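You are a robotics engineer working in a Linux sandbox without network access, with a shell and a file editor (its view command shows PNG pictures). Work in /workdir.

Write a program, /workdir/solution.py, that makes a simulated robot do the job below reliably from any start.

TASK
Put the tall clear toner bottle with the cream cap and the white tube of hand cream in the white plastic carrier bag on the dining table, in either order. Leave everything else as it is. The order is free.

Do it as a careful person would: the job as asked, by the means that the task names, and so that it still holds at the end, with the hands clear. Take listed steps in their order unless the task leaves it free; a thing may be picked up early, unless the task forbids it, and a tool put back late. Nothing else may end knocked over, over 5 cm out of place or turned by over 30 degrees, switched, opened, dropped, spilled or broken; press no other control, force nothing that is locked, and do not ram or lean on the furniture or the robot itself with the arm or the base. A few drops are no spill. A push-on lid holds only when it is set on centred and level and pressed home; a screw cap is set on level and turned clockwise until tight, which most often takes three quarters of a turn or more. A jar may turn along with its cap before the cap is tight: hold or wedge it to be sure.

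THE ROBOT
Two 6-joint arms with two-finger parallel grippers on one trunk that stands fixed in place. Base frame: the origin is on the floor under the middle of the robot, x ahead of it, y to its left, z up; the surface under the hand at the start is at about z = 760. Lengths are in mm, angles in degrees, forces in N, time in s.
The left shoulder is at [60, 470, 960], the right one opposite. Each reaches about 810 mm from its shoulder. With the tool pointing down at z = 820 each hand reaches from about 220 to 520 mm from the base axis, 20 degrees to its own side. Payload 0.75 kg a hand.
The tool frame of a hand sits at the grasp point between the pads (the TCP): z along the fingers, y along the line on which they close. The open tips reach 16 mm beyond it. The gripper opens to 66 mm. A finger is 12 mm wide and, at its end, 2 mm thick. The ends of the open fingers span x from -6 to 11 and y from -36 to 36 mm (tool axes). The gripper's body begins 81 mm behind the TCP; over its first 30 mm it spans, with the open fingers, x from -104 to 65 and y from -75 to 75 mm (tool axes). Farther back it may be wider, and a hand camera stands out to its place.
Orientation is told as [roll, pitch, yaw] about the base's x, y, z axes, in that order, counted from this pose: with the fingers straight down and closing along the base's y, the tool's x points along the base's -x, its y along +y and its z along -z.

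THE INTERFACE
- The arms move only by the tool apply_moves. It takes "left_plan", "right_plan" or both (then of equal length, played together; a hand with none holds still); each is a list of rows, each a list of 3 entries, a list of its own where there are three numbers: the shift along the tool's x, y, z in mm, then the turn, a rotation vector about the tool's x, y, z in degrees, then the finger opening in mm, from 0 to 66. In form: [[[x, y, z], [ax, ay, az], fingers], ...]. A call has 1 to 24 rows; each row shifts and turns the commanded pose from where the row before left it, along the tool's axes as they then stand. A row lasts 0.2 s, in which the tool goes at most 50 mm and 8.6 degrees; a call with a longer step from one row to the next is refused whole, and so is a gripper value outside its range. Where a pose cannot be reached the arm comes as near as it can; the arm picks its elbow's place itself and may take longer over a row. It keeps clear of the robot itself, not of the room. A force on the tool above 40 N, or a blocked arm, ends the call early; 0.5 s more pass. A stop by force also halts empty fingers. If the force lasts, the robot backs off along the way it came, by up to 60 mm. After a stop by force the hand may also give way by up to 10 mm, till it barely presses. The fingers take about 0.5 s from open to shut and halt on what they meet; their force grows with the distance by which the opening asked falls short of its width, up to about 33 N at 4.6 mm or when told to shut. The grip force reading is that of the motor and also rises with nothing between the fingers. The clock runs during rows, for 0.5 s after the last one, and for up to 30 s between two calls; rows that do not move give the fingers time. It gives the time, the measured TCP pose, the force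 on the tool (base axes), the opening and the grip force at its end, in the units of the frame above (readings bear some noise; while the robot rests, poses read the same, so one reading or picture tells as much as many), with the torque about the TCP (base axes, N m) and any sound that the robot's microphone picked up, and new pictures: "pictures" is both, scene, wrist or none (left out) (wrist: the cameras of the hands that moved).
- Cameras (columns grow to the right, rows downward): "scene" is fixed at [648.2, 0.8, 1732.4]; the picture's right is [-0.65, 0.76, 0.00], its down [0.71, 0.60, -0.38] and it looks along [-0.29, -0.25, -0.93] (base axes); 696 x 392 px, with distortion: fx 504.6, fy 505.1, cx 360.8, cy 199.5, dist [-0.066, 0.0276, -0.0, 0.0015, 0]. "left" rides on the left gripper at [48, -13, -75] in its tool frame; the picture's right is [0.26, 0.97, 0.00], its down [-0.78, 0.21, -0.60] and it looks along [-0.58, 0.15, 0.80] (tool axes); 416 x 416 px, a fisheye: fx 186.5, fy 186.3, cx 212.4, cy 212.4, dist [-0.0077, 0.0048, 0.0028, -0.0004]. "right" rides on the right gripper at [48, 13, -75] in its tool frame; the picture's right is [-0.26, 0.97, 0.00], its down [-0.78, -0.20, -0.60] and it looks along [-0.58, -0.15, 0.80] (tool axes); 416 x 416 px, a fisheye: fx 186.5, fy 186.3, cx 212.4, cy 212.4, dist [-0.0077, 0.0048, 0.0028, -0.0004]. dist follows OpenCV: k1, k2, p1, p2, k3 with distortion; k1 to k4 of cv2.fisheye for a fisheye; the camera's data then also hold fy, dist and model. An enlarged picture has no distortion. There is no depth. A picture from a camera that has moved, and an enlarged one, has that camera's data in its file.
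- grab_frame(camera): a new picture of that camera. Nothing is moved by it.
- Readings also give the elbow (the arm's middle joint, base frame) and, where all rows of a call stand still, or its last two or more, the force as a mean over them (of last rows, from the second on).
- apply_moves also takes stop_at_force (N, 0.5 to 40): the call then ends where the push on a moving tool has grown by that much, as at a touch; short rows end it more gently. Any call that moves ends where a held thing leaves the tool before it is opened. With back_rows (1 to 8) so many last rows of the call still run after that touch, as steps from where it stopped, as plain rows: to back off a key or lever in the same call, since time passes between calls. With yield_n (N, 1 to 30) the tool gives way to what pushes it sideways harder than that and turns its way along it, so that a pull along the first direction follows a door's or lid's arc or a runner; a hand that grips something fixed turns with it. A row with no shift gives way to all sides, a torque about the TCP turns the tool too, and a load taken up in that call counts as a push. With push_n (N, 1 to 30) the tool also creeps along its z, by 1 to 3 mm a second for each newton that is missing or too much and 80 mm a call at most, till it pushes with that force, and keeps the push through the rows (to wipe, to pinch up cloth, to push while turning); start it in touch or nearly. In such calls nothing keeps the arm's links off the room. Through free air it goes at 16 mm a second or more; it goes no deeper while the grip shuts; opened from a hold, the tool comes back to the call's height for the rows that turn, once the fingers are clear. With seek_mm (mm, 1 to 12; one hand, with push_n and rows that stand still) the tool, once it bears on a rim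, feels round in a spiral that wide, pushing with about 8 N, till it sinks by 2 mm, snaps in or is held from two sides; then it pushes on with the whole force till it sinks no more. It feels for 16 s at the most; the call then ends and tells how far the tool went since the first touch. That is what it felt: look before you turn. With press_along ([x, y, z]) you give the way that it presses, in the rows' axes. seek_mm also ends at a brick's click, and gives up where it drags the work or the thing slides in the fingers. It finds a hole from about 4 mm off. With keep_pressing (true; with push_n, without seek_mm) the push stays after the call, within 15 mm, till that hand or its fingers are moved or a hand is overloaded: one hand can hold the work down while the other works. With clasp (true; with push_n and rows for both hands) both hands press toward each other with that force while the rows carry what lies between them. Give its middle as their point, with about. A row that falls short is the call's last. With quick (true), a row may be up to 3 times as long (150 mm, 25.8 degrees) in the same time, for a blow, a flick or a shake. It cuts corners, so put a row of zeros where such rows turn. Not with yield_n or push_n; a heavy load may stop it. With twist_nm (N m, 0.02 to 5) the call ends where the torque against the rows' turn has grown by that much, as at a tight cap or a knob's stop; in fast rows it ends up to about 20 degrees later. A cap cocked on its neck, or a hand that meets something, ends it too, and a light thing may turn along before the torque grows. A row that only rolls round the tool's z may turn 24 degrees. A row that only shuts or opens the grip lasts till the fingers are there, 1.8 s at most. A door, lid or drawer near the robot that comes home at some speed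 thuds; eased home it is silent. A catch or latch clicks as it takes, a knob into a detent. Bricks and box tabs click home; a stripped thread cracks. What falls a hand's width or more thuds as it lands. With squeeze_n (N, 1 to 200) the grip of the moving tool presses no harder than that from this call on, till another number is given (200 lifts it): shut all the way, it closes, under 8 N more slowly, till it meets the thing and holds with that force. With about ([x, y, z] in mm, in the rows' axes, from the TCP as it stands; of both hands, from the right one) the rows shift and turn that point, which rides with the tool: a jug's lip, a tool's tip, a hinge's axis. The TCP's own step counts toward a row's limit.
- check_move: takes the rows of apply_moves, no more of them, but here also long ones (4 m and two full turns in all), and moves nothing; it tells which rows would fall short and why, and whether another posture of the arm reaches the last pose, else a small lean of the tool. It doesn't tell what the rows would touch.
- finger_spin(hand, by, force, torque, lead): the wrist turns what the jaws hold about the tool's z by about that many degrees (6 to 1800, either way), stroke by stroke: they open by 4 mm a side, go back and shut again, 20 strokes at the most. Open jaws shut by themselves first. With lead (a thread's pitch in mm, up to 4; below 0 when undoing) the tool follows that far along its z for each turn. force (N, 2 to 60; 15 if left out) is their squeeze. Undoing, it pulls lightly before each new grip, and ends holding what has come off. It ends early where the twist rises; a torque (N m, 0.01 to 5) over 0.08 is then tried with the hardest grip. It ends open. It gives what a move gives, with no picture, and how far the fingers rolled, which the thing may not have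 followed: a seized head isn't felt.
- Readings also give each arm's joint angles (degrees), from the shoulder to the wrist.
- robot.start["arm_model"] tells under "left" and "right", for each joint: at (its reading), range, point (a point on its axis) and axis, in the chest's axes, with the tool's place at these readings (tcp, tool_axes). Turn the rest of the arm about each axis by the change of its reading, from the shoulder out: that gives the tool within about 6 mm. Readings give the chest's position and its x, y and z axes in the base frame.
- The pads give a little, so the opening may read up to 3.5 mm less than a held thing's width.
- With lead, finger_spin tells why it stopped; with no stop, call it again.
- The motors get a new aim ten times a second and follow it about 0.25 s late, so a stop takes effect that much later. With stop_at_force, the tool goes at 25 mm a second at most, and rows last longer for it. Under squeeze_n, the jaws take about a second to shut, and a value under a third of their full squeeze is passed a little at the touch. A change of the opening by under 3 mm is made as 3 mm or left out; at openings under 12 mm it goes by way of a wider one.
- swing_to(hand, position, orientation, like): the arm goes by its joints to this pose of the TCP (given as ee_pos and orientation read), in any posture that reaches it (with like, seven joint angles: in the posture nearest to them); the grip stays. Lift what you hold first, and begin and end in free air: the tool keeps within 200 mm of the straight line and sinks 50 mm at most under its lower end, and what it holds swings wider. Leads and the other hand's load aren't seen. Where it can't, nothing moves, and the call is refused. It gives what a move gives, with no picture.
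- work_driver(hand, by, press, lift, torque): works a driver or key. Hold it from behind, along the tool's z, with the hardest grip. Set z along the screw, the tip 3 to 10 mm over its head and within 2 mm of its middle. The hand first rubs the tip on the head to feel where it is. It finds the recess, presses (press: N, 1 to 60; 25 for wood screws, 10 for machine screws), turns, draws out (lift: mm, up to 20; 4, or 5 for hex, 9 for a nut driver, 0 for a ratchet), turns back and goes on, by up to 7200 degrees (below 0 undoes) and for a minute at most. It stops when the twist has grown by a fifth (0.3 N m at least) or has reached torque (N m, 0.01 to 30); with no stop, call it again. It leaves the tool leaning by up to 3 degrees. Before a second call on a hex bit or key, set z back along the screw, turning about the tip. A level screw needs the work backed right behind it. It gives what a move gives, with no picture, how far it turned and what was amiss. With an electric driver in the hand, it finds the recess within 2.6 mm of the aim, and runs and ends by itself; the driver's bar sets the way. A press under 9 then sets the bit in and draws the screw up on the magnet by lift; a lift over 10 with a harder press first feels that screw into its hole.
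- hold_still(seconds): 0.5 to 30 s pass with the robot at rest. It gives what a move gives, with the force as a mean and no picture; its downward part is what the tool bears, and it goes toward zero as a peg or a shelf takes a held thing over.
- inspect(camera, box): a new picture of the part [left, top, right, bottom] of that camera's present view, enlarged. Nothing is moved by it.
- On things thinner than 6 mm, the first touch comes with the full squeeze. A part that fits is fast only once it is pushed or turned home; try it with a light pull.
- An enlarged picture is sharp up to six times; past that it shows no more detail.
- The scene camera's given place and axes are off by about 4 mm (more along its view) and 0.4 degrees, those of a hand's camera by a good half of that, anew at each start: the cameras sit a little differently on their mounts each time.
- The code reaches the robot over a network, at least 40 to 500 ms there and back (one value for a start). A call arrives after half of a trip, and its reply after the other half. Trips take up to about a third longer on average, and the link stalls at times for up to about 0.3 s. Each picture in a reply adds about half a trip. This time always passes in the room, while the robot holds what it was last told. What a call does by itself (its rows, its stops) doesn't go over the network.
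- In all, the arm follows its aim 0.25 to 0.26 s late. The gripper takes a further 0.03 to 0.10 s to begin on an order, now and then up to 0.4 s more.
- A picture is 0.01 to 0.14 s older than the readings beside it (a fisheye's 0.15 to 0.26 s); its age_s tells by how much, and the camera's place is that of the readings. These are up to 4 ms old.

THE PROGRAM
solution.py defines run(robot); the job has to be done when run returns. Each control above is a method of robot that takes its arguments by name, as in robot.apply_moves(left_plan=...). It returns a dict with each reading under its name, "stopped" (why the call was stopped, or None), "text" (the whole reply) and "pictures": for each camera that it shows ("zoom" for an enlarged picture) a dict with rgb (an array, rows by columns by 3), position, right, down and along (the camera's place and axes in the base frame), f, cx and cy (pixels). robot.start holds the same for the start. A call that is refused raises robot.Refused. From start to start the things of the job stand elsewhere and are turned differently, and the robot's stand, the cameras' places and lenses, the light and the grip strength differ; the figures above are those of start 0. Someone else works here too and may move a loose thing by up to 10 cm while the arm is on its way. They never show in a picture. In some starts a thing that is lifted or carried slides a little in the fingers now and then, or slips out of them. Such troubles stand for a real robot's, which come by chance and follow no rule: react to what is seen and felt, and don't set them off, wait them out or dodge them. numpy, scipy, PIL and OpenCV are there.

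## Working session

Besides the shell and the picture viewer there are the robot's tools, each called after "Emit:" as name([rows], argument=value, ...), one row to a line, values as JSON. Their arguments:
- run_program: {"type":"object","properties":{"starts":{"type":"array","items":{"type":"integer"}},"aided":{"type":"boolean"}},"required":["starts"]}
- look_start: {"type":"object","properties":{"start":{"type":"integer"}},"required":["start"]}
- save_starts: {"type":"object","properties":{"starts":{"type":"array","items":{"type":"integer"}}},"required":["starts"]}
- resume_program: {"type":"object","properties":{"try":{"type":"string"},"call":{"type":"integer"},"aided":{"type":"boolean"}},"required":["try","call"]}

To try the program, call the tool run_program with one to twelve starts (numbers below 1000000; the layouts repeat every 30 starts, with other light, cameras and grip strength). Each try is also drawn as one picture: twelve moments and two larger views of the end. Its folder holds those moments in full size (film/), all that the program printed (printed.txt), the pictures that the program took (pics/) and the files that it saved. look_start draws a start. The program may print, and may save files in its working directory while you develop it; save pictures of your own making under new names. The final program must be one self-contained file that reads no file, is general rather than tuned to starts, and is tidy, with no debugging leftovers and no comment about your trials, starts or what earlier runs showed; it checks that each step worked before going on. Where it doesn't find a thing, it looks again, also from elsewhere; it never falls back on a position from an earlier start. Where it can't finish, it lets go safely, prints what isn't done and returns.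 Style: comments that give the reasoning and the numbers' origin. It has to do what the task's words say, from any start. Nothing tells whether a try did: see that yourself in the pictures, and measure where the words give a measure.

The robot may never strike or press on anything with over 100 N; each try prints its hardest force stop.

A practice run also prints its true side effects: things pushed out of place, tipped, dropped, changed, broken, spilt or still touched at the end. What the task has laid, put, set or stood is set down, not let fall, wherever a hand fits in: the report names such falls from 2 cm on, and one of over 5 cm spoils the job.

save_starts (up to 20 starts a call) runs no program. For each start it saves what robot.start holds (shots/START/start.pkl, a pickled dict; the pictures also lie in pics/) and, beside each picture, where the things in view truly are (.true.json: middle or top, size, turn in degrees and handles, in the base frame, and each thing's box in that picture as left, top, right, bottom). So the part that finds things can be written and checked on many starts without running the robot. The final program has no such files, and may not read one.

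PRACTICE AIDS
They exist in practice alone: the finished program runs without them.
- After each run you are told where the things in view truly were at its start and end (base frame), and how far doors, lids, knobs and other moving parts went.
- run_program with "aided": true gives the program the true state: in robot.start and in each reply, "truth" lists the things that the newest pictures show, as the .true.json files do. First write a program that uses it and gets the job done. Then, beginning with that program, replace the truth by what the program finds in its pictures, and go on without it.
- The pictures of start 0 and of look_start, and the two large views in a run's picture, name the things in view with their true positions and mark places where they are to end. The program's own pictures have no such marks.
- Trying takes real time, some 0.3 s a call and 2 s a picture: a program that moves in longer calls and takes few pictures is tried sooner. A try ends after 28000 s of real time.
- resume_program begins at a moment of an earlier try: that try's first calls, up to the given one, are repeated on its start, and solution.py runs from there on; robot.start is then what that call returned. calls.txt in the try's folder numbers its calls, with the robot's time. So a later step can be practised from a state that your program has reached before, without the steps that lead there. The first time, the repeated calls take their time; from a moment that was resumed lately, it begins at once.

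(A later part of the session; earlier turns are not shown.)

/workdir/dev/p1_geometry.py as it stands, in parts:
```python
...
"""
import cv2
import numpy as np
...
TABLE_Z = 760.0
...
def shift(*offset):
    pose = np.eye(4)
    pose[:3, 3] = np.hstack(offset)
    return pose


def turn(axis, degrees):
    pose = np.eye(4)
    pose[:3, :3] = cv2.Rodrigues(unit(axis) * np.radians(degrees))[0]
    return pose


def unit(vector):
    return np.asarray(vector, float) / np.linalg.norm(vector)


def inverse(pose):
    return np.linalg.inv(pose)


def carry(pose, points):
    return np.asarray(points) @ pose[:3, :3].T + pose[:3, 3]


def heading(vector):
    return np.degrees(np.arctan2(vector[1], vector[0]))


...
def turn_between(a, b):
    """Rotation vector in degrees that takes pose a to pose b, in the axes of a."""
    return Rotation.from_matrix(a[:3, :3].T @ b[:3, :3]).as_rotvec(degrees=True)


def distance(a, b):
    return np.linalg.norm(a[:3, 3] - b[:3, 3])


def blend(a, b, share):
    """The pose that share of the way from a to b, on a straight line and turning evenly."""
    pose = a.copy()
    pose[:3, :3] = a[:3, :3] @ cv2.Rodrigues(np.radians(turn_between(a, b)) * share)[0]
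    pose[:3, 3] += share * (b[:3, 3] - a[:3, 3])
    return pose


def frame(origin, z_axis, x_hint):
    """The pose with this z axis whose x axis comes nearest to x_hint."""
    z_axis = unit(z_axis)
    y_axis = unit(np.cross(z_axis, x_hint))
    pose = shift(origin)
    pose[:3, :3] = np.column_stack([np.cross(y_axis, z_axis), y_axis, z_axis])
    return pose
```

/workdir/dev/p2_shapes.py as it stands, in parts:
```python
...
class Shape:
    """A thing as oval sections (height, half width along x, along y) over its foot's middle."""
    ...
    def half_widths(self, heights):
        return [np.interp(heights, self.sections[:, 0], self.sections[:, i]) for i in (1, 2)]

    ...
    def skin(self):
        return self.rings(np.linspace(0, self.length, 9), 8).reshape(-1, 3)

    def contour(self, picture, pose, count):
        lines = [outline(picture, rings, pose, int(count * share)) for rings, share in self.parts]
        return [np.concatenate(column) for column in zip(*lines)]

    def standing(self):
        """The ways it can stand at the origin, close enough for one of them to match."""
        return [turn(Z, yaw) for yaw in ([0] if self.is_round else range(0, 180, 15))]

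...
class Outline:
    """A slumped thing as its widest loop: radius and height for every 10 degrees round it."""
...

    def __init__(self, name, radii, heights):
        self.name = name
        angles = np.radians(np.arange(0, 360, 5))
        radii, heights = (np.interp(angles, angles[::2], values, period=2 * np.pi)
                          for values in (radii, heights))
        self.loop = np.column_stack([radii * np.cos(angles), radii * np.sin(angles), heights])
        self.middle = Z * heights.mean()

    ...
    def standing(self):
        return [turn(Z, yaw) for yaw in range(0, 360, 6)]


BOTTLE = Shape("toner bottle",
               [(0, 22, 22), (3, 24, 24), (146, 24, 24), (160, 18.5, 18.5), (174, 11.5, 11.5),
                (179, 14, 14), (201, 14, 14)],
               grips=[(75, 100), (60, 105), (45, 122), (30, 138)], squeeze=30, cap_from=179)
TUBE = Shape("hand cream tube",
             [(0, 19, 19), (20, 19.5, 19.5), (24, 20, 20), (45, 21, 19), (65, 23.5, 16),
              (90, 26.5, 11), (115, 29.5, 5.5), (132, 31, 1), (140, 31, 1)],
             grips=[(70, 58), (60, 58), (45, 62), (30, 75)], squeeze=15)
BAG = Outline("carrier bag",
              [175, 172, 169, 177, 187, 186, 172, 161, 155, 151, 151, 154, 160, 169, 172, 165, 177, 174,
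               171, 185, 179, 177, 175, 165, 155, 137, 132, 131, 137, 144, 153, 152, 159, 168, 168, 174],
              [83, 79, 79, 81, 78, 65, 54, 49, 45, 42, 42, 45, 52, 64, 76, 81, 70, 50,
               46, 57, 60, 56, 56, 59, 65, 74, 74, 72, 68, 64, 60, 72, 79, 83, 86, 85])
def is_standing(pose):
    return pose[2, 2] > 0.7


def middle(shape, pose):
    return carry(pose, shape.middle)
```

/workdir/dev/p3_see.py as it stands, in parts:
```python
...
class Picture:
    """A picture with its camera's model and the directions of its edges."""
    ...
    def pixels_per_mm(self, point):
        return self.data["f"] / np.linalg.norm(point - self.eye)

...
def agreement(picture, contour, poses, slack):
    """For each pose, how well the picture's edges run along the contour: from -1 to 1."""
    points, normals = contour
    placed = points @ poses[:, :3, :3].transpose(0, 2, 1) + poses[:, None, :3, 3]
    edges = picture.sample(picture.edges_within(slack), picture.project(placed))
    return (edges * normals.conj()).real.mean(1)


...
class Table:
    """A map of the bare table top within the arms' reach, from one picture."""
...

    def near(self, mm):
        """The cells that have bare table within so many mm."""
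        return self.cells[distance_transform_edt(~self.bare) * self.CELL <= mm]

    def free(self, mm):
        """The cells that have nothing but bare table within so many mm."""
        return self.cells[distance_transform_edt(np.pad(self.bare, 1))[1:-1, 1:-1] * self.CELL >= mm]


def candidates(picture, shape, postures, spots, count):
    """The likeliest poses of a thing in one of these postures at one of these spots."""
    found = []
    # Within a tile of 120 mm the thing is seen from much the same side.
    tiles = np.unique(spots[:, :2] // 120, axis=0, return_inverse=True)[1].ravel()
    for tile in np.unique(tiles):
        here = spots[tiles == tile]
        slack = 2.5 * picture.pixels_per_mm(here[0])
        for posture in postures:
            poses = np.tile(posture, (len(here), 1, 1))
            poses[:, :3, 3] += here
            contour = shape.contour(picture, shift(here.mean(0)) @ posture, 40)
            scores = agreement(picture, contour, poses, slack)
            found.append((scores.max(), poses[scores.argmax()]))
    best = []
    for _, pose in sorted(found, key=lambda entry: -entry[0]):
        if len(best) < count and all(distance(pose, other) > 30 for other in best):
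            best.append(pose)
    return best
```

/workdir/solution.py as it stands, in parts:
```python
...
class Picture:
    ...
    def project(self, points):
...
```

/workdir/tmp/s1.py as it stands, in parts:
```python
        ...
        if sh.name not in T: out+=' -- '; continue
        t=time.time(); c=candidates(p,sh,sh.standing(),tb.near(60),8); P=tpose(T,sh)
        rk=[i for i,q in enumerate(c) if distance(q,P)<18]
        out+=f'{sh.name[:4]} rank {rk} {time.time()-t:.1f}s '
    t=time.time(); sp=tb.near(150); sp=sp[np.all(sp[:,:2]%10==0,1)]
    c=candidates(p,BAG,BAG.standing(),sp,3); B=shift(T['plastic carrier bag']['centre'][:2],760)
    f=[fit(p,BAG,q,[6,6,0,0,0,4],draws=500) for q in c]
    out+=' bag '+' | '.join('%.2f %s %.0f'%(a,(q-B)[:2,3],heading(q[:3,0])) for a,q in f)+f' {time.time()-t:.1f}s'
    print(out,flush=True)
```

```bash
cd /workdir; python3 - <<'EOF'
s=open('dev/p3_see.py').read()
s=s.replace('''def candidates(picture, shape, postures, spots, count):
    """The likeliest poses of a thing in one of these postures at one of these spots."""''','''def candidates(picture, shape, postures, spots, slack, count):
    """The likeliest poses of a thing in one of these postures at one of these spots."""''')
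s=s.replace('''        slack = 2.5 * picture.pixels_per_mm(here[0])
''','''        pixels = slack * picture.pixels_per_mm(here[0])
''').replace("scores = agreement(picture, contour, poses, slack)\n            found","scores = agreement(picture, contour, poses, pixels)\n            found")
s=s.replace('''    def near(self, mm):
        """The cells that have bare table within so many mm."""
        return self.cells[distance_transform_edt(~self.bare) * self.CELL <= mm]
''','''    def covered(self, least, most):
        """The cells whose nearest bare table is between least and most mm away."""
        away = distance_transform_edt(~self.bare) * self.CELL
        return self.cells[(away >= least) & (away <= most)]
''')
open('dev/p3_see.py','w').write(s)
s=open('tmp/s1.py').read()
s=s.replace("tb.near(60),8","tb.covered(0,90),2.5,8").replace("sp=tb.near(150); sp=sp[np.all(sp[:,:2]%10==0,1)]","sp=tb.covered(70,200)").replace("sp,3)","sp,4,4)").replace("BAG.standing(),sp","BAG.standing(),sp")
s=s.replace("out+=' bag '+' | '.join('%.2f %s %.0f'%(a,(q-B)[:2,3],heading(q[:3,0])) for a,q in f)","out+=' bag '+' | '.join('%.2f %s %.0f'%(a,(q-B)[:2,3],heading(q[:3,0])) for a,q in f[:2])")
open('tmp/s1.py','w').write(s)
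EOF
python3 tmp/s1.py > tmp/s1.out 2>&1 &
cat > dev/p4_arm.py <<'EOF'


# ----------------------------------------------------------------------------------- arms

# Link lengths and joint ranges as robot.start["arm_model"] gives them with all joints at zero.
UPPER_ARM, FOREARM, WRIST_TO_TCP = np.array([59.5, 0, 300]), 300.0, 199.8
JOINT_LOW = np.array([-175, -104, 2, -175, -105, -175])
JOINT_HIGH = np.array([175, 70, 178, 175, 126, 175])
# The wrist reaches 606 mm from the shoulder; plans leave the rest for making up sag.
WRIST_REACH = 585.0
FINGERS_DOWN = turn(Y, 180)
FULL_OPENING = 66.0


class Interrupted(Exception):
    """A step did not work out; the situation has to be looked at afresh."""


def linkage(q):
    """The tool's pose from the shoulder for these joint angles."""
    elbow = turn(Z, q[0]) @ turn(Y, q[1]) @ shift(UPPER_ARM) @ turn(Y, q[2])
    wrist = elbow @ shift(0, 0, FOREARM) @ turn(Z, q[3]) @ turn(Y, q[4])
    return wrist @ turn(Z, q[5]) @ shift(0, 0, WRIST_TO_TCP)


class Arm:
    """One arm: its kinematics, and moves that make up for its misread and soft joints.

    Poses are those of the scene camera's world; "read" ones are as the robot itself counts.
    """

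    def __init__(self, robot, side):
        self.robot, self.side, self.reply = robot, side, robot.start
        model = robot.start["arm_model"][side]
        self.read_shoulder = np.add(model["point"][1], robot.start["chest position"])
        # The left arm counts its three rolling joints the other way round.
        roll = np.sign(model["axis"][0][2])
        self.signs = np.array([roll, 1, 1, roll, 1, roll])
        self.shoulder, self.offsets, self.sightings = self.read_shoulder, np.zeros(6), []
        self.opening = FULL_OPENING
        # Rows continue from the commanded pose, which no reading gives, so it is tracked here.
        self.aim = self.read_pose

    @property
    def read_pose(self):
        pose = shift(self.reply[self.side + "_ee_pos"])
        angles = self.reply[self.side + "_orientation"]
        pose[:3, :3] = Rotation.from_euler("xyz", angles, degrees=True).as_matrix()
        return pose @ FINGERS_DOWN

    @property
    def joints(self):
        return np.delete(self.reply[self.side + "_joint angles"], 2) * self.signs + self.offsets

    @property
    def pose(self):
        return self.forward(self.joints)

    @property
    def width(self):
        return self.reply[self.side + "_gripper_width"]

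    def forward(self, q):
        return shift(self.shoulder) @ linkage(q)

    def solve(self, pose, reach=WRIST_REACH):
        """Joint angles for a tool pose with the forearm rolled the least, or None."""
        wrist = pose[:3, 3] - WRIST_TO_TCP * pose[:3, 2] - self.shoulder
        span, upper = np.linalg.norm(wrist), np.linalg.norm(UPPER_ARM)
        # Nearer than 150 mm the hand would fold against the arm's own foot.
        if span > reach or np.hypot(wrist[0], wrist[1]) < 150:
            return None
        slope = np.degrees(np.arccos(wrist[2] / span))
        at_shoulder = np.degrees(np.arccos((upper**2 + span**2 - FOREARM**2) / (2 * upper * span)))
        at_wrist = np.degrees(np.arccos((FOREARM**2 + span**2 - upper**2) / (2 * FOREARM * span)))
        lean = slope - at_shoulder - heading(UPPER_ARM[[2, 0]])
        hand = (turn(Z, heading(wrist)) @ turn(Y, slope + at_wrist))[:3, :3].T @ pose[:3, :3]
        roll = (heading(hand[:, 2]) + 90) % 180 - 90
        hand = turn(Z, -roll)[:3, :3] @ hand
        pitch = heading(hand[[2, 0], 2])
        q = np.array([heading(wrist), lean, slope + at_wrist - lean, roll, pitch,
                      heading(hand[1, [1, 0]])])
        # 6 degrees from each joint's end leave room for corrections.
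        return q if np.all((q > JOINT_LOW + 6) & (q < JOINT_HIGH - 6)) else None

    def facing(self, point, tilt):
        """The tool at point, tilted from straight down away from the shoulder."""
        away = heading(point - self.shoulder)
        return shift(point) @ turn(Z, away) @ turn(Y, -tilt) @ FINGERS_DOWN

    def as_read(self, pose):
        """What the readings are when the tool is at this pose."""
        q = self.solve(pose, reach=605)
        q = self.joints if q is None else q
        return shift(self.read_shoulder) @ linkage(q - self.offsets) @ inverse(self.forward(q)) @ pose

    def look(self, tool_pose):
        """A picture from the hand's camera, placed as if the tool were at this pose."""
        data = self.robot.grab_frame(camera=self.side)["pictures"][self.side]
        return Picture(data, correction=tool_pose @ inverse(self.read_pose))

    def calibrate(self, shape, seen, known):
        """Learn the joints' offsets from where the hand saw a thing and where it is known to be.

        A few degrees of forearm roll put a level hand up to 50 mm aside.  A shift of the
        shoulder takes up the scene camera's own error of 4 mm and 0.4 degrees.
        """
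        self.sightings.append((self.joints - self.offsets, shape, inverse(self.pose) @ seen, known))
        # Pointing down in mid-reach, the tips read true to some millimetres.
        down = self.solve(self.facing(self.shoulder + [450, 0, -100], 0))

        def misfit(guess):
            offsets, moved = guess[:6], guess[6:]
            terms = [offsets / [2, 0.7, 0.7, 4, 1.5, 1.5], moved / [7, 7, 2],
                     (linkage(down + offsets) - linkage(down))[:3, 3] / 4]
            for q, thing, in_tool, place in self.sightings:
                pose = shift(self.read_shoulder + moved) @ linkage(q + offsets) @ in_tool
                error = in_tool[:3, :3] @ pose[:3, :3].T @ (middle(thing, pose) - middle(thing, place))
                # A picture gives bearings far better than distances and turns.
                terms += [error / [3, 3, 10],
                          turn_between(place, pose) / [3, 3, np.inf if thing.is_round else 4]]
            return np.concatenate(terms)

        best = least_squares(misfit, np.zeros(9), loss="soft_l1", f_scale=2).x
        self.offsets, self.shoulder = best[:6], self.read_shoulder + best[6:]

    def send(self, rows, **options):
        self.reply = self.robot.apply_moves(**{self.side + "_plan": rows}, **options)
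        if self.reply["stopped"]:
            self.aim = self.read_pose
            raise Interrupted(f"the {self.side} arm stopped: {self.reply['stopped']}")

    def command(self, aims, step):
        """Command the tool through these read poses, at most step mm and step / 4 degrees a row."""
        rows = []
        for goal in aims:
            start = self.aim
            angle = np.linalg.norm(turn_between(start, goal))
            count = int(max(distance(start, goal) / step, angle / min(step / 4, 8))) + 1
            for i in range(1, count + 1):
                pose = blend(start, goal, i / count)
                rows.append([(inverse(self.aim) @ pose)[:3, 3].tolist(),
                             turn_between(self.aim, pose).tolist(), self.opening])
                self.aim = pose
        for first in range(0, len(rows), 24):
            self.send(rows[first:first + 24])

    def follow(self, way, step):
        """Go through these sets of joint angles."""
        self.command([shift(self.read_shoulder) @ linkage(q - self.offsets) for q in way], step)

    def reach(self, pose, step=15, tolerance=3.0, tries=4):
        """Go straight to a pose, then aim beyond it by what the soft joints fall short."""
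        goal = self.as_read(pose)
        for _ in range(tries):
            now = self.read_pose
            if distance(now, goal) < tolerance and np.linalg.norm(turn_between(now, goal)) < 3:
                break
            aim = self.aim.copy()
            aim[:3, :3] = goal[:3, :3] @ now[:3, :3].T @ aim[:3, :3]
            aim[:3, 3] += goal[:3, 3] - now[:3, 3]
            # Sag and friction account for up to 40 mm; more would only press on something.
            aim = blend(goal, aim, min(1.0, 40 / max(distance(goal, aim), 1e-6)))
            while (np.linalg.norm(carry(aim, -WRIST_TO_TCP * Z) - self.read_shoulder) > 602
                   and distance(goal, aim) > 1):
                aim = blend(goal, aim, 0.7)
            self.command([aim], step)

    def set_fingers(self, opening, **options):
        self.opening = opening
        self.send([[[0, 0, 0], [0, 0, 0], opening]] * 3, **options)
EOF
sleep 170; cat tmp/s1.out
```

```text
0 tone rank [0] 0.1s hand rank [0] 1.1s  bag 0.78 [-4.3  2.1] 1 | 0.26 [ -19.3 -283.1] 125 2.3s
4 tone rank [0] 0.1s hand rank [0] 1.1s  bag 0.77 [-4.4  9.6] 1 | 0.45 [ 6.2 21.8] -179 3.2s
6 tone rank [0] 0.2s hand rank [0] 1.2s  bag 0.78 [5.8 0.9] 1 | 0.38 [35.1  5.3] 89 2.4s
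8 tone rank [0] 0.1s hand rank [0] 1.1s  bag 0.60 [ 6.7 -3.2] 1 | 0.31 [-302.5  670.2] 86 2.7s
10 tone rank [0] 0.1s hand rank [0] 1.0s  bag 0.80 [-9.6 -5.7] 1 | 0.35 [20.6 35.3] 106 2.9s
12 tone rank [0] 0.2s hand rank [0] 1.2s  bag 0.74 [ 1.1 -6.2] 1 | 0.37 [ 43.6 -16.2] 85 2.4s
13 tone rank [0] 0.2s hand rank [0] 1.2s  bag 0.77 [-7.1 -3.8] 0 | 0.62 [-6.8 -3.9] -0 2.7s
14 tone rank [0] 0.1s hand rank [2] 1.1s  bag 0.73 [-0.9  3. ] 1 | 0.39 [ 193.7 -174.9] -58 2.0s
18 tone rank [0] 0.2s hand rank [0] 1.2s  bag 0.79 [  6.7 -10. ] 1 | 0.39 [42.6 19.5] 108 2.2s
22 tone rank [0] 0.1s hand rank [0] 1.0s  bag 0.82 [-5.1  4. ] 0 | 0.36 [24.7 44.8] 109 3.2s
23 tone rank [0] 0.2s hand rank [0] 1.2s  bag 0.81 [-4.  10.9] 1 | 0.32 [28.8 38.5] 107 2.5s
24 tone rank [0] 0.2s hand rank [1] 1.2s  bag 0.88 [-6.3  2.2] 1 | 0.40 [ 27.1 -18.1] 76 2.2s
100 tone rank [0] 0.1s hand rank [0] 1.1s  bag 0.76 [-4.2  2.1] 1 | 0.26 [ -20.3 -282.2] 125 2.4s
101 tone rank [0] 0.1s hand rank [0] 1.0s  bag 0.61 [7.2 3.2] 1 | 0.24 [42.9 39.2] 107 3.4s
102 tone rank [0] 0.2s hand rank [0] 1.2s  bag 0.59 [1.7 2.3] 2 | 0.24 [-311.9  668. ] -89 2.5s
103 tone rank [0] 0.1s hand rank [0] 1.0s  bag 0.72 [ 9.1 -2.9] 0 | 0.29 [ 196.3 -142.9] -61 3.5s
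104 tone rank [0] 0.2s hand rank [0] 1.1s  bag 0.76 [-4.3  9.6] 1 | 0.42 [ 6.1 21.8] -179 3.2s
105 tone rank [0] 0.1s hand rank [0] 1.1s  bag 0.57 [-6.5 -3.1] 0 | 0.26 [-270.   654.8] 161 3.0s
106 tone rank [0] 0.1s hand rank [0] 1.2s  bag 0.77 [6.  0.6] 1 | 0.38 [35.3  6.3] 89 2.4s
107 tone rank [0] 0.1s hand rank [0] 1.1s  bag 0.77 [ 3.  -3.6] 1 | 0.33 [31.  38.2] 108 2.5s
108 tone rank [0] 0.1s hand rank [0] 1.1s  bag 0.60 [ 6.2 -3.1] 1 | 0.32 [-307.7  647.7] -95 2.7s
109 tone rank [0] 0.1s hand rank [0] 1.1s  bag 0.65 [-0.9  7.5] 2 | 0.32 [34.  40.9] 109 3.0s
110 tone rank [0] 0.1s hand rank [0] 0.9s  bag 0.73 [-10.   -5.9] 1 | 0.35 [ 24.1 -29.5] 78 2.8s
111 tone rank [0] 0.1s hand rank [3] 0.9s  bag 0.74 [-2.6 -5. ] 1 | 0.29 [ 186.8 -140.1] -64 3.1s
112 tone rank [0] 0.2s hand rank [0] 1.2s  bag 0.72 [ 1.2 -6.4] 0 | 0.37 [ 43.2 -16.1] 85 2.5s
113 tone rank [0] 0.2s hand rank [0] 1.3s  bag 0.75 [-7.  -3.8] 0 | 0.62 [-6.7 -4. ] -0 2.9s
114 tone rank [0] 0.2s hand rank [2] 1.2s  bag 0.62 [-0.7  2.5] 1 | 0.38 [ 193.6 -174.5] -57 2.2s
115 tone rank [0] 0.2s hand rank [0] 1.2s  bag 0.82 [-4.6 -0.6] 2 | 0.40 [ 36.2 -16.9] 85 2.7s
116 tone rank [0] 0.2s hand rank [0] 1.2s  bag 0.85 [-4.4 -1.4] 2 | 0.34 [ 203.6 -483.6] 158 2.2s
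117 tone rank [0] 0.1s hand rank [0] 1.0s  bag 0.73 [ 5.3 -6.8] 1 | 0.29 [40.7 21.5] 106 3.2s
118 tone rank [0] 0.2s hand rank [0] 1.3s  bag 0.73 [  6.6 -10.1] 1 | 0.35 [41.3 21.4] 106 2.7s
119 tone rank [0] 0.2s hand rank [0] 1.3s  bag 0.87 [-2.7  0.2] 2 | 0.41 [29.2 35.7] 111 2.8s
120 tone rank [0] 0.2s hand rank [0] 1.2s  bag 0.67 [ 2.4 -4.7] 1 | 0.37 [-307.9  662.6] -103 3.3s
121 tone rank [0] 0.2s hand rank [0] 1.3s  bag 0.62 [-1.   4.4] 1 | 0.36 [ 45.4 -20.8] 94 3.0s
122 tone rank [0] 0.1s hand rank [0] 1.1s  bag 0.82 [-4.7  4.1] 0 | 0.37 [24.5 44.9] 109 3.6s
123 tone rank [0] 0.2s hand rank [0] 1.1s  bag 0.80 [-4.4 10.8] 1 | 0.33 [29.5 33.8] 104 2.5s
124 tone rank [0] 0.2s hand rank [3] 1.2s  bag 0.81 [-5.8  2.8] 0 | 0.42 [ 27. -18.] 76 2.2s
125 tone rank [0] 0.2s hand rank [0] 1.4s  bag 0.71 [-12.2   1.1] 1 | 0.33 [ 183.6 -176.3] -58 2.4s
126 tone rank [0] 0.2s hand rank [0] 1.2s  bag 0.77 [-7.5 -2.3] 1 | 0.31 [98.2 13.4] -178 3.1s
127 tone rank [0] 0.1s hand rank [1] 0.9s  bag 0.73 [1.8 0.7] 1 | 0.35 [-216.3  656.8] -83 3.1s
128 tone rank [0] 0.1s hand rank [0] 0.9s  bag 0.79 [0.8 2.7] 1 | 0.31 [94.5 11.1] 172 3.6s
```

```bash
cd /workdir; tail -11 tmp/s1.out | cut -c1-110; python3 - <<'EOF'
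s=open('dev/p2_shapes.py').read()
s=s.replace('''    def contour(self, picture, pose, count):
        lines =''','''    def gaps(self, points):
        """How far points, given in the thing's own axes, are outside it."""
        along = np.clip(points[:, 2], 0, self.length)
        beside = np.hypot(points[:, 0], points[:, 1]) - self.half_widths(along)[0]
        beyond = np.abs(points[:, 2] - along)
        return np.where(beyond > 0, np.hypot(np.maximum(beside, 0), beyond), beside)

    def contour(self, picture, pose, count):
        lines =''')
s=s.replace('''    def __init__(self, name, radii, heights):
        self.name = name
''','''    def __init__(self, name, top, radii, heights):
        self.name, self.top, self.radii = name, top, radii
''').replace('Outline("carrier bag",\n','Outline("carrier bag", 95,\n')
s=s.replace('''    def contour(self, picture, pose, count):
        line =''','''    def gaps(self, points):
        radii = np.interp(heading(points.T), range(0, 360, 10), self.radii, period=360)
        return np.maximum(np.hypot(points[:, 0], points[:, 1]) - radii, points[:, 2] - self.top)

    def contour(self, picture, pose, count):
        line =''')
open('dev/p2_shapes.py','w').write(s)
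EOF
cat > dev/p5_plan.py <<'EOF'


# ------------------------------------------------------------------------------- planning

def box_points(x_range, y_range, z_range, spacing=25):
    axes = [np.linspace(a, b, int((b - a) / spacing) + 2) for a, b in (x_range, y_range, z_range)]
    return np.stack(np.meshgrid(*axes), -1).reshape(-1, 3)


# The open hand in tool axes: tips, finger frames, camera, body and wrist.
HAND = np.vstack([box_points((-6, 11), (-36, 36), (-5, 16)),
                  box_points((-12, 18), (-55, 55), (-40, -25)),
                  box_points((-20, 25), (-75, 75), (-70, -55)),
                  box_points((35, 62), (-26, 26), (-81, -63)),
                  box_points((-45, 65), (-75, 75), (-130, -81)),
                  box_points((-104, -45), (-35, 35), (-160, -81)),
                  box_points((-40, 40), (-40, 40), (-240, -150), 40)])
# The robot's own base plate ends at x = 180 and lies 127 mm under the shoulders.
PLATE_EDGE, PLATE_Z = 180.0, 833.0
BACK_OFF = 90.0


def clearance(points, places):
    """Least distance of the points from the base plate and from the things at their places."""
    gaps = [shape.gaps(carry(inverse(pose), points)).min() for shape, pose in places.items()]
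    return min(gaps + [np.maximum(points[:, 0] - PLATE_EDGE, points[:, 2] - PLATE_Z).min()])


def backed(pose, by):
    return pose @ shift(0, 0, -by)


def raised(pose, by):
    return shift(0, 0, by) @ pose


def posture_cost(arm, poses):
    """How awkward these poses in a row are for the arm; infinite where it can't follow them."""
    joints = [arm.solve(pose) for pose in poses]
    if any(q is None for q in joints):
        return np.inf
    joints = np.array(joints)
    roll, pitch = np.abs(joints[:, 3]), np.abs(joints[:, 4])
    # With the wrist almost straight, any turn out of the arm's plane spins the forearm.
    if np.any((pitch < 20) & (roll > 10)) or np.abs(np.diff(joints, axis=0)).max() > 60:
        return np.inf
    return roll.max() / 60


def handling_cost(arm, tool, others):
    """The cost of coming to a tool pose along the fingers and leaving it upward, or back."""
    way = [backed(tool, BACK_OFF), backed(tool, BACK_OFF / 2), tool, raised(tool, 40)]
    cost = posture_cost(arm, way)
    if cost == np.inf:
        return cost
    gap = min(clearance(carry(stage, HAND), others) for stage in way)
    return cost + max(0, 35 - gap) / 12 if gap > 8 else np.inf


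def best_grip(arm, shape, pose, others, least_angle=0):
    """The cost and the tool's pose in the thing's axes for the best clear grip on it."""
    best = np.inf, None
    for angle, height in shape.grips:
        spot = carry(pose, [0, 0, height])
        if angle < least_angle:
            break
        if is_standing(pose):
            base, spins = frame(spot, Z, spot - arm.shoulder), range(-120, 121, 15)
        else:
            base, spins = frame(spot, pose[:3, 2], -Z), range(-40, 41, 10)
        for spin in spins:
            tool = base @ turn(Z, spin) @ turn(Y, -angle) @ FINGERS_DOWN @ shift(0, 0, 3)
            # On a lying thing the tips have to stay over the table.
            short = max(0, TABLE_Z + 3 - carry(tool, HAND)[:, 2].min())
            if short > 12:
                continue
            tool = raised(tool, short)
            cost = handling_cost(arm, tool, others) + (shape.grips[0][0] - angle) / 45
            cost += 0 if is_standing(pose) else abs(spin) / 30
            if cost < best[0]:
                best = cost, inverse(pose) @ tool
    return best


def tool_for(held, foot, axis, fingers):
    """The tool pose that puts a held thing's foot and axis so, the fingers as near as can be."""
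    return frame(foot, axis, fingers) @ inverse(frame(held[:3, 3], held[:3, 2], Z))


def best_stand(arm, held, spot, others):
    """The cost and the tool pose for standing a held thing on a spot."""
    tools = [tool_for(held, spot, Z, carry(turn(Z, spin), spot - arm.shoulder))
             for spin in range(-60, 61, 15)]
    return min(((handling_cost(arm, tool, others), tool) for tool in tools), key=first)


def first(entry):
    return entry[0]


def route(arm, goal, load, places, floor=TABLE_Z - 25):
    """Joint angles on a way to goal that keeps the hand and its load (in tool axes) clear."""
    def lifted(pose, by):
        # Higher up the arm reaches less far, so the pose is drawn toward the shoulder.
        inward = unit((arm.shoulder - pose[:3, 3]) * [1, 1, 0])
        for pull in range(0, 120, 15):
            q = arm.solve(shift(pull * inward) @ raised(pose, by), reach=600)
            if q is not None:
                return q
        return None

    points = np.vstack([HAND, *load])
    start, end = arm.pose, arm.solve(goal, reach=600)
    best_score, best = -np.inf, None
    for rise_start, rise_end in sorted(product((0, 60, 120, 180, 240), repeat=2), key=sum):
        effort = (rise_start + rise_end) / 100
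        stops = [arm.joints] + [lifted(pose, rise) for pose, rise in
                                ((start, rise_start), (goal, rise_end)) if rise] + [end]
        if best_score >= -effort or any(q is None for q in stops):
            continue
        # Moving the joints evenly keeps every pose on the way within reach.
        way = np.vstack([np.linspace(a, b, int(np.abs(b - a).max() / 4) + 2)[1:]
                         for a, b in zip(stops, stops[1:])])
        worst = 0
        for pose in map(arm.forward, way):
            placed = carry(pose, points)
            gap = min(clearance(placed, places), placed[:, 2].min() - floor)
            # The ends of the way may be tight; elsewhere 50 mm cover the arm's sag.
            worst = min(worst, gap - min(50, distance(pose, start) / 3, distance(pose, goal) / 3))
        if worst - effort > best_score:
            best_score, best = worst - effort, way
    if best is None:
        raise Interrupted(f"the {arm.side} arm has no way to its next pose")
    return best


def viewpoint(arm, point):
    """A pose with the fingers pointing at a spot on the table from 300 mm or more."""
    for away, tilt in product((300, 360, 420, 500), (10, 20, 30, 40, 50)):
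        pose = backed(arm.facing(point, tilt), away)
        if pose[2, 3] > TABLE_Z + BOTTLE.length + 65 and arm.solve(pose) is not None:
            return pose
    raise Interrupted(f"the {arm.side} arm has nowhere to look from")
EOF
sed -i 's/^import cv2/from itertools import product\n\nimport cv2/' dev/p1_geometry.py
cat > dev/p6_bag.py <<'EOF'


# -------------------------------------------------------------------------------- the bag

# A lane: a point in the mouth and the heading in which the foot is slid in.
LANES = {BOTTLE: ((-42, 0), 100), TUBE: ((-80, 0), 100)}
# Stations on a lane: how far along it the foot is, how high, and the thing's slant.
STATIONS = {BOTTLE: [(15, 150, 40), (25, 44, 40), (70, 38, 30), (108, 34, 22), (130, 31, 14), (130, 27, 1)],
            TUBE: [(15, 140, 35), (25, 40, 35), (55, 32, 25), (80, 28, 15), (85, 23, 4)]}


def laying_poses(arm, shape, held, bag):
    """Tool poses that slide a thing, held at that pose in tool axes, into the bag."""
    point, way = LANES[shape]
    lane = bag @ shift(point, 0) @ turn(Z, way)
    ahead, side = lane[:3, 0], lane[:3, 1] * np.sign(lane[:3, 1] @ (lane[:3, 3] - arm.shoulder))
    # The hand stays as upright as its reach allows, so that the fingers keep off the rim.
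    for lean in np.radians(range(0, 46, 3)):
        poses = [tool_for(held, carry(lane, [along, 0, height]),
                          Z * np.sin(np.radians(slant)) - ahead * np.cos(np.radians(slant)),
                          side * np.sin(lean) - Z * np.cos(lean))
                 for along, height, slant in STATIONS[shape]]
        # A thing that sits deep in the fingers would have their tips go into the table.
        tips = np.array([[0, -25, 16], [0, 25, 16]])
        poses = [raised(pose, max(0, TABLE_Z - carry(pose, tips)[:, 2].min())) for pose in poses]
        if posture_cost(arm, poses) < np.inf:
            return poses
    raise Interrupted(f"the {shape.name} can't be laid in the bag as it is held")
EOF
cat > dev/p7_job.py <<'EOF'


# -------------------------------------------------------------------------------- the job

SURE, LIKELY = 0.55, 0.28


class Job:
    """What is known about the table, and the steps that change it."""

    def __init__(self, robot):
        self.robot = robot
        self.left, self.right = Arm(robot, "left"), Arm(robot, "right")
        self.scene = self.table = None
        self.places = {}
        self.to_do = [BOTTLE, TUBE]
        # The arm at work, and the thing in its fingers with that thing's pose in tool axes.
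        self.arm = self.load = self.held = None

    def others(self, shape):
        return {other: pose for other, pose in self.places.items() if other is not shape}

    # ----- looking

    def enlarged(self, shape, pose, margin):
        """A close view of a thing from the scene camera, with margin mm round it."""
        pixels = self.scene.project(carry(pose, shape.skin()))
        margin *= self.scene.pixels_per_mm(pose[:3, 3])
        low = np.clip(pixels.min(0) - margin, 0, self.scene.size - 20)
        high = np.clip(pixels.max(0) + margin, low + 20, self.scene.size)
        reply = self.robot.inspect(camera="scene", box=[int(v) for v in (*low, *high)])
        return Picture(reply["pictures"]["zoom"], grain=1.5)

    def find_bag(self):
        guesses = candidates(self.scene, BAG, BAG.standing(), self.table.covered(70, 200), 4, 3)
        if BAG in self.places:
            guesses.append(self.places[BAG])
        score, pose = max((fit(self.scene, BAG, guess, [12, 12, 0, 0, 0, 4], draws=3000)
                           for guess in guesses), key=first)
        if score < 0.35:
            raise Interrupted("the bag is not to be seen")
        self.places[BAG] = pose

    def find(self, shape, picture, postures):
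        """Where on the table a thing is, or None."""
        spots = Table(picture).covered(0, 90)
        for guess in candidates(picture, shape, postures, spots, 2.5 if is_standing(postures[0]) else 4, 6):
            if clearance(middle(shape, guess)[None], self.others(shape)) < 0:
                continue
            close = self.enlarged(shape, guess, 35) if picture is self.scene else picture
            spin = 0 if shape.is_round and is_standing(guess) else 10
            score, pose = fit(close, shape, guess, [6, 6, 0, 0, 0, spin], draws=3000)
            if score > SURE:
                return pose
        return None

    def survey(self):
        """Get the arms out of the way, and find the bag and all that is not yet in it."""
        for arm in (self.left, self.right):
            self.park(arm)
        self.scene = Picture(self.robot.grab_frame(camera="scene")["pictures"]["scene"], grain=0.7)
        self.table = Table(self.scene)
        self.find_bag()
        self.places = {BAG: self.places[BAG]}
        for postures in (Shape.standing, Shape.lying):
            for shape in self.to_do:
                if shape not in self.places:
                    pose = self.find(shape, self.scene, postures(shape))
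                    if pose is not None:
                        self.places[shape] = pose

    def sight(self, arm, shape, pose, error):
        """Where the hand's camera sees a thing that should be within about error mm of pose."""
        spin = 0 if shape.is_round and is_standing(pose) else 4
        score, seen = fit(arm.look(arm.pose), shape, pose, [error, error, error / 3, 2.5, 2.5, spin])
        if score < LIKELY:
            raise Interrupted(f"the {arm.side} hand does not see the {shape.name} where it was")
        return seen

    def take_bearings(self, arm, shape):
        """Calibrate an arm from above, where its errors can't yet knock anything over."""
        known = self.places[shape]
        self.travel(arm, viewpoint(arm, middle(shape, known)))
        arm.calibrate(shape, self.sight(arm, shape, known, 20), known)

    def confirm_place(self, shape):
        """Make sure by the scene camera, unless the arm hides it, that a thing has not moved."""
        known = self.places[shape]
        spin = 0 if shape.is_round and is_standing(known) else 20
        score, pose = fit(self.enlarged(shape, known, 110), shape, known, [45, 45, 0, 0, 0, spin])
        if score > SURE and distance(pose, known) > 10:
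            raise Interrupted(f"the {shape.name} has been moved")

    def check_grip(self):
        """Measure how the thing sits in the fingers now."""
        arm, shape = self.arm, self.load
        picture = arm.look(np.eye(4))
        guesses = [shift(0, 0, -deeper) @ self.held @ shift(0, 0, -slid)
                   for slid, deeper in ((0, 0), (25, 10), (55, 25), (80, 30))]
        spread = [10, 1.5, 8, 1 if shape.is_round else 8, 8, 1.5]
        score, held = max((fit(picture, shape, guess, spread, pivot=np.zeros(3), draws=6000)
                           for guess in guesses), key=first)
        if arm.width < 5:
            self.load = None
            raise Interrupted(f"the {shape.name} is not in the fingers")
        if score > 0.2:
            self.held = held

    # ----- moving

    def travel(self, arm, goal, **options):
        load = [carry(self.held, self.load.skin())] if self.load and arm is self.arm else []
        arm.follow(route(arm, goal, load, self.places, **options), 30 if load else 42)

    def park(self, arm):
        """Beside its own shoulder an arm hides nothing from the scene camera."""
        goal = arm.facing(arm.shoulder + [240, 90 * np.sign(arm.shoulder[1]), 140], 0)
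        if distance(arm.pose, goal) > 60:
            self.travel(arm, goal, floor=TABLE_Z + BOTTLE.length)

    def pick(self, arm, shape, grip):
        if not arm.sightings:
            self.take_bearings(arm, BAG if arm is self.right else shape)
        known = pose = self.places[shape]
        arm.set_fingers(FULL_OPENING)
        self.travel(arm, backed(pose @ grip, BACK_OFF))
        self.arm = arm
        self.confirm_place(shape)
        seen = self.sight(arm, shape, pose, 14)
        in_tool = inverse(arm.pose) @ seen
        arm.calibrate(shape, seen, known)
        seen = arm.pose @ in_tool
        for back in (BACK_OFF - 20, 45, 0):
            spot = grip[:3, 3]
            pose = shift(carry(seen, spot) - carry(known, spot)) @ known
            if distance(pose, known) > 30:
                raise Interrupted(f"the {shape.name} has been moved")
            arm.reach(backed(pose @ grip, back))
            if back:
                seen = self.sight(arm, shape, pose, 6)
        self.load, self.held = shape, inverse(arm.pose) @ pose
        del self.places[shape]
        arm.set_fingers(0, squeeze_n=shape.squeeze)
        arm.reach(raised(pose @ grip, 40), tolerance=15, tries=2)
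        self.check_grip()

    def free_spot(self, arm, shape, held, near):
        """A spot where this arm can stand a thing and the right hand can take it to the bag."""
        others = self.others(shape)
        spots = self.table.free(70)
        best = np.inf, None
        for spot in spots[np.all(spots[:, :2] % 40 == 0, axis=1)]:
            cost, tool = best_stand(arm, held, spot, others)
            cost += np.linalg.norm(spot - near) / 300
            if cost < best[0] and clearance(carry(tool @ held, shape.skin()), others) > 60:
                cost += best_grip(self.right, shape, tool @ held, others, least_angle=60)[0]
                best = min(best, (cost, spot), key=first)
        if best[1] is None:
            raise Interrupted(f"there is no room to stand the {shape.name}")
        return best[1]

    def stand(self, spot):
        arm, shape = self.arm, self.load
        self.travel(arm, raised(best_stand(arm, self.held, spot, self.places)[1], 45))
        self.check_grip()
        tool = best_stand(arm, self.held, spot, self.places)[1]
        arm.reach(raised(tool, 12), step=10)
        arm.reach(raised(tool, -3), step=5, tries=1)
        self.places[shape] = arm.pose @ self.held
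        self.let_go(FULL_OPENING)

    def let_go(self, opening):
        arm = self.arm
        arm.set_fingers(opening)
        self.load = None
        start = arm.pose
        for by in (50, 110):
            arm.reach(backed(start, by), tolerance=10, tries=2)
        self.arm = None

    def lay_in_bag(self):
        arm, shape = self.arm, self.load
        self.travel(arm, laying_poses(arm, shape, self.held, self.places[BAG])[0])
        self.check_grip()
        for pose in laying_poses(arm, shape, self.held, self.places[BAG]):
            arm.reach(pose, tolerance=5, tries=3)
        laid = arm.pose @ self.held
        self.let_go(min(arm.width + 14, FULL_OPENING))
        score, seen = fit(arm.look(arm.pose), shape, laid, [10, 10, 4, 3, 3, 8])
        self.to_do.remove(shape)

    # ----- deciding

    def step(self):
        """Take one thing to the bag, or else to where the right hand can get it."""
        shapes = [shape for shape in self.to_do if shape in self.places]
        if not shapes:
            raise Interrupted("nothing is to be seen")
        direct = [(*best_grip(self.right, shape, self.places[shape], self.others(shape), 60), shape)
                  for shape in shapes]
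        cost, grip, shape = min(direct, key=lambda entry: entry[0] + 0.7 * (entry[2] is BOTTLE))
        if cost < np.inf:
            self.pick(self.right, shape, grip)
            self.lay_in_bag()
            return
        relays = [(*best_grip(arm, shape, self.places[shape], self.others(shape)), arm, shape)
                  for arm in (self.left, self.right) for shape in shapes]
        cost, grip, arm, shape = min(relays, key=first)
        if cost == np.inf:
            raise Interrupted("no hand has a clear grip")
        spot = self.free_spot(arm, shape, inverse(grip), self.places[shape][:3, 3])
        self.pick(arm, shape, grip)
        self.stand(spot)

    def recover(self):
        if self.load:
            arm = self.arm
            self.stand(self.free_spot(arm, self.load, self.held, arm.pose[:3, 3]))
        elif self.arm:
            self.let_go(FULL_OPENING)


def run(robot):
    job = Job(robot)
    for _ in range(8):
        try:
            job.recover()
            job.survey()
            if not job.to_do:
                print("Both things are in the bag.")
                return
            job.step()
        except Interrupted as reason:
            print(f"Looking again, because {reason}.")
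    print("Not in the bag:", ", ".join(shape.name for shape in job.to_do))
EOF
cat > dev/x_log.py <<'EOF'


# ===== development harness (not part of the final program) =====
import pickle, sys, time, traceback
np.set_printoptions(precision=1, suppress=True, linewidth=200)
LOG = {'fits': [], 'calls': []}; STATE = {'T': {}, 't': 0}
def tpose(sh):
    T = STATE['T']
    if sh is BAG: return shift(T['plastic carrier bag']['centre'][:2], 760) if 'plastic carrier bag' in T else None
    if sh.name not in T: return None
    t = T[sh.name]
    if sh is BOTTLE and 'toner bottle cap' in T:
        a = unit(np.array(T['toner bottle cap']['centre']) - t['centre']); return frame(np.array(t['centre']) - 99 * a, a, X if abs(a[0]) < .9 else Y)
    return shift(np.array(t['centre']) - sh.length / 2 * Z) @ turn(Z, t['yaw'])
def brief():
    T = STATE['T']
    return ' '.join(f"{n[:3]}{np.array(T[n]['centre']).astype(int)}" + (f"t{T[n]['tilt']}" if 'tilt' in T[n] else '') for n in ('toner bottle', 'hand cream tube', 'plastic carrier bag') if n in T)
class Spy:
    def __init__(s, robot): s.r = robot; s.start = robot.start; s.Refused = robot.Refused; s.n = 0
    def __getattr__(s, name):
        def call(**kw):
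            r = getattr(s.r, name)(**kw); s.n += 1
            STATE['T'].update({t['name']: t for t in r.get('truth', [])}); STATE['t'] = r.get('t', STATE['t'])
            who = [f.name for f in traceback.extract_stack()[:-1] if f.name in dir(Job)]
            if name == 'apply_moves':
                h = 'left' if 'left_plan' in kw else 'right'; a = getattr(STATE['job'], h); old = a.reply; a.reply = r
                print(f"#{s.n} t{r['t']:.0f} {'/'.join(who[1:] or who)} {h[0]} rows{len(kw[h + '_plan'])} w{a.width} tcp{a.pose[:3, 3].round()} aim-read{(a.aim - a.read_pose)[:3, 3].round()} F{np.round(r[h + '_wrist_force'])} {brief()} {r['stopped'] or ''}")
                if 'sound' in r['text'].lower(): print('   SOUND', [l for l in r['text'].splitlines() if 'sound' in l.lower()])
                LOG['calls'].append((s.n, who, h, a.joints - a.offsets, a.pose, a.width, dict(STATE['T']))); a.reply = old
            return r
        return call
_fit = fit
def fit(picture, shape, guess, spread, **kw):
    score, pose = _fit(picture, shape, guess, spread, **kw)
    who = [f.name for f in traceback.extract_stack()[:-1] if f.name in dir(Job)]; job = STATE['job']
    P = tpose(shape); msg = ''
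    if who[-1] == 'check_grip':
        a = pose[:3, 2]; s0 = -pose[:3, 3] @ a
        msg = f"s {s0:.0f} off {pose[:3, 3] + s0 * a} ang {np.degrees(np.arctan2(-a[2], -a[0])):.0f}"
        if P is not None: msg += f" err {middle(shape, pose) - carry(inverse(job.arm.pose), middle(shape, P))}"
    elif P is not None: msg = f"err {middle(shape, pose) - middle(shape, P)} turn {np.degrees(Rotation.from_matrix(pose[:3, :3] @ guess[:3, :3].T).as_rotvec())}"
    print(f"     fit {'/'.join(who[1:])} {shape.name[:6]} {score:.2f} moved {middle(shape, pose) - middle(shape, guess)} {msg}")
    d = dict(picture.data); d['position'] = picture.eye; d['right'], d['down'], d['along'] = picture.axes
    LOG['fits'].append((who, shape.name, d, guess, spread, kw, score, pose, dict(STATE['T']), job.arm and job.arm.pose, job.arm and job.arm.width))
    return score, pose
_cal = Arm.calibrate
def cal(self, *a): _cal(self, *a); print('     calibrated', self.side, self.offsets, self.shoulder - self.read_shoulder)
Arm.calibrate = cal
_init = Job.__init__
def init(self, robot): STATE['job'] = self; _init(self, robot)
Job.__init__ = init
_pick = Job.pick
def pick(self, arm, shape, grip):
    tool = self.places[shape] @ grip
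    print('PICK', arm.side, shape.name, self.places[shape][:3, 3], 'angle %.0f' % np.degrees(np.arccos(-grip[2, 2])), 'h %.0f' % grip[2, 3], 'across %.0f' % np.degrees(np.arccos(abs(grip[0, 1]))), 'q', arm.solve(tool), 'cost %.2f' % handling_cost(arm, tool, self.others(shape)))
    _pick(self, arm, shape, grip)
Job.pick = pick
_run = run
def run(robot):
    try: _run(Spy(robot))
    finally: pickle.dump(LOG, open('log.pkl', 'wb'))
    for _ in range(30): print('.' * 100)
EOF
cat > dev/mk.sh <<'EOF'
#!/bin/bash
cd /workdir/dev; cat p[1-7]_*.py $1 > ../solution.py; python3 -m py_compile ../solution.py
EOF
sed -i "s/    for _ in range(30): print('.' \* 100)//" dev/x_log.py
bash dev/mk.sh x_log.py
cat > tmp/t2.py <<'EOF'
exec(open('/workdir/tmp/lib.py').read())
for s in range(30):
    class R: start=pickle.load(open(f'shots/{s}/start.pkl','rb'))
    T=json.load(open(f'shots/{s}/pics/000_scene.true.json')); T=T if isinstance(T,list) else T['things']; T={t['name']:t for t in T}
    j=Job(R); j.places={BAG:shift(T['plastic carrier bag']['centre'][:2],760),BOTTLE:tpose(T,BOTTLE),TUBE:tpose(T,TUBE)}
    j.table=Table(Picture(R.start['pictures']['scene'],.7)); j.table.bare[:]=False; c=j.table.cells; j.table.bare=(c[...,0]>200)&(c[...,0]<600)&(c[...,1]<200)&(BAG.gaps(carry(inverse(j.places[BAG]),c.reshape(-1,3))).reshape(c.shape[:2])>0)
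    out=[]
    def pick(arm,shape,grip):
        tool=j.places[shape]@grip; out.append(f"{arm.side[0]} {shape.name[:4]} a{np.degrees(np.arccos(-grip[2,2])):.0f} c{handling_cost(arm,tool,j.others(shape)):.1f}"); viewpoint(arm,middle(BAG,j.places[BAG]) if arm is j.right else middle(shape,j.places[shape]))
        j.arm,j.load,j.held=arm,shape,inverse(grip); del j.places[shape]
    def lay(): w=laying_poses(j.right,j.load,j.held,j.places[BAG]); out.append('bag lean %.0f |'%np.degrees(np.arcsin(abs(w[-1][2,1])))); j.to_do.remove(j.load)
    def stand(spot): j.places[j.load]=shift(spot); out.append(f'{spot[:2]} |')
    j.pick,j.lay_in_bag,j.stand=pick,lay,stand
    t=time.time()
    try:
        for _ in range(5):
            if j.to_do: j.step()
    except Interrupted as e: out.append(str(e))
    print(s,*out,'%.1fs'%(time.time()-t))
EOF
python3 tmp/t2.py
```

```text
129 tone rank [0] 0.1s hand rank [0] 1.1s  bag 0.67 [4.3 0.5] 1 | 0.26 [39.5 32.2] 107 3.0s
130 tone rank [0] 0.1s hand rank [0] 1.0s  bag 0.62 [ 1.8 -8. ] 1 | 0.35 [-301.2  666.5] 86 2.5s
131 tone rank [0] 0.1s hand rank [0] 0.7s  bag 0.48 [ 3.3 -3. ] 0 | 0.22 [-243.3  627.3] 0 3.1s
132 tone rank [0] 0.2s hand rank [0] 1.2s  bag 0.72 [ 7.1 -1.3] 1 | 0.41 [-1.9 24.1] 178 2.4s
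133 tone rank [0] 0.1s hand rank [0] 1.1s  bag 0.51 [ -0.1 -13.5] 1 | 0.30 [-282.6  612.1] -2 3.3s
134 tone rank [0] 0.2s hand rank [0] 1.2s  bag 0.83 [-7.  -0.8] 1 | 0.43 [ 1.3 14.2] -177 2.8s
135 tone rank [0] 0.2s hand rank [0] 1.2s  bag 0.51 [10.1  1.3] 1 | 0.24 [-293.3  677.2] 86 2.5s
136 tone rank [0] 0.1s hand rank [0] 0.9s  bag 0.59 [ 2.7 -4.8] 1 | 0.25 [ 80.9 273.3] -89 3.0s
137 tone rank [0] 0.1s hand rank [0] 1.0s  bag 0.67 [4.6 7.1] 2 | 0.33 [-305.3  685.1] 85 2.8s
138 tone rank [] 0.1s hand rank [0] 1.1s  bag 0.77 [-2.1 -1.5] 0 | 0.30 [-290.6  673.8] 124 3.2s
139 tone rank [0] 0.1s hand rank [0] 1.0s  bag 0.83 [-2.7 -2.6] 1 | 0.38 [ 37.6 -26.3] 83 3.3s
0 r hand a60 c0.0 bag lean 0 | r tone a60 c0.0 bag lean 6 | 0.1s
1 r tone a75 c1.2 bag lean 9 | r hand a70 c0.0 bag lean 0 | 0.0s
2 r tone a75 c1.1 bag lean 9 | l hand a45 c0.0 [400. 120.] | r hand a70 c0.0 bag lean 0 | 0.8s
3 r tone a60 c0.0 bag lean 15 | r hand a70 c0.8 bag lean 6 | 0.0s
4 r hand a70 c0.0 bag lean 12 | r tone a75 c1.2 bag lean 21 | 0.0s
5 r tone a60 c0.0 bag lean 9 | r hand a70 c0.0 bag lean 0 | 0.0s
6 r hand a70 c1.3 bag lean 0 | r tone a60 c1.9 bag lean 9 | 0.0s
7 r hand a60 c0.7 bag lean 0 | r tone a75 c1.2 bag lean 6 | 0.1s
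8 r hand a70 c0.1 bag lean 0 | r tone a60 c0.0 bag lean 6 | 0.0s
9 r tone a75 c0.0 bag lean 9 | r hand a70 c0.0 bag lean 0 | 0.0s
10 r hand a70 c0.6 bag lean 0 | r tone a75 c1.2 bag lean 6 | 0.0s
11 r tone a60 c1.7 bag lean 9 | l hand a70 c0.8 [440. 120.] | r hand a70 c0.0 bag lean 0 | 0.7s
12 r tone a60 c0.0 bag lean 9 | l hand a70 c0.0 [480. 120.] | r hand a70 c0.0 bag lean 0 | 0.7s
13 r tone a75 c0.0 bag lean 21 | l hand a70 c0.0 [480. 120.] | r hand a70 c0.0 bag lean 12 | 0.8s
14 r tone a75 c0.0 bag lean 9 | r hand a70 c0.0 bag lean 0 | 0.0s
15 r hand a60 c2.8 bag lean 0 | r tone a75 c1.2 bag lean 9 | 0.0s
16 r tone a75 c0.0 bag lean 9 | l hand a70 c0.0 [520.  80.] | r hand a70 c0.0 bag lean 0 | 0.7s
17 r hand a70 c0.0 bag lean 0 | r tone a60 c2.2 bag lean 6 | 0.0s
18 r tone a75 c1.4 bag lean 15 | l hand a70 c0.0 [480. 120.] | r hand a70 c0.0 bag lean 6 | 0.8s
19 r tone a60 c0.1 bag lean 9 | r hand a70 c1.3 bag lean 0 | 0.0s
20 l tone a45 c0.0 [400. 120.] | r tone a75 c0.0 bag lean 15 | l hand a70 c0.0 [480. 120.] | r hand a70 c0.0 bag lean 6 | 1.7s
21 r tone a60 c0.0 bag lean 9 | l hand a70 c0.8 [440. 120.] | r hand a70 c0.0 bag lean 0 | 0.7s
22 r tone a75 c0.0 bag lean 9 | l hand a70 c0.0 [520.  80.] | r hand a70 c0.0 bag lean 0 | 0.7s
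23 r hand a70 c0.0 bag lean 0 | r tone a75 c0.0 bag lean 6 | 0.0s
24 r hand a60 c1.4 bag lean 0 | r tone a75 c1.3 bag lean 9 | 0.1s
25 r hand a70 c0.0 bag lean 6 | r tone a75 c1.4 bag lean 15 | 0.0s
26 r hand a70 c0.1 bag lean 0 | r tone a60 c1.0 bag lean 9 | 0.1s
27 r tone a60 c0.0 bag lean 6 | r hand a60 c0.8 bag lean 0 | 0.0s
28 r tone a75 c1.1 bag lean 15 | r hand a70 c0.0 bag lean 6 | 0.0s
29 r tone a60 c0.7 bag lean 9 | r hand a70 c0.0 bag lean 0 | 0.0s
```

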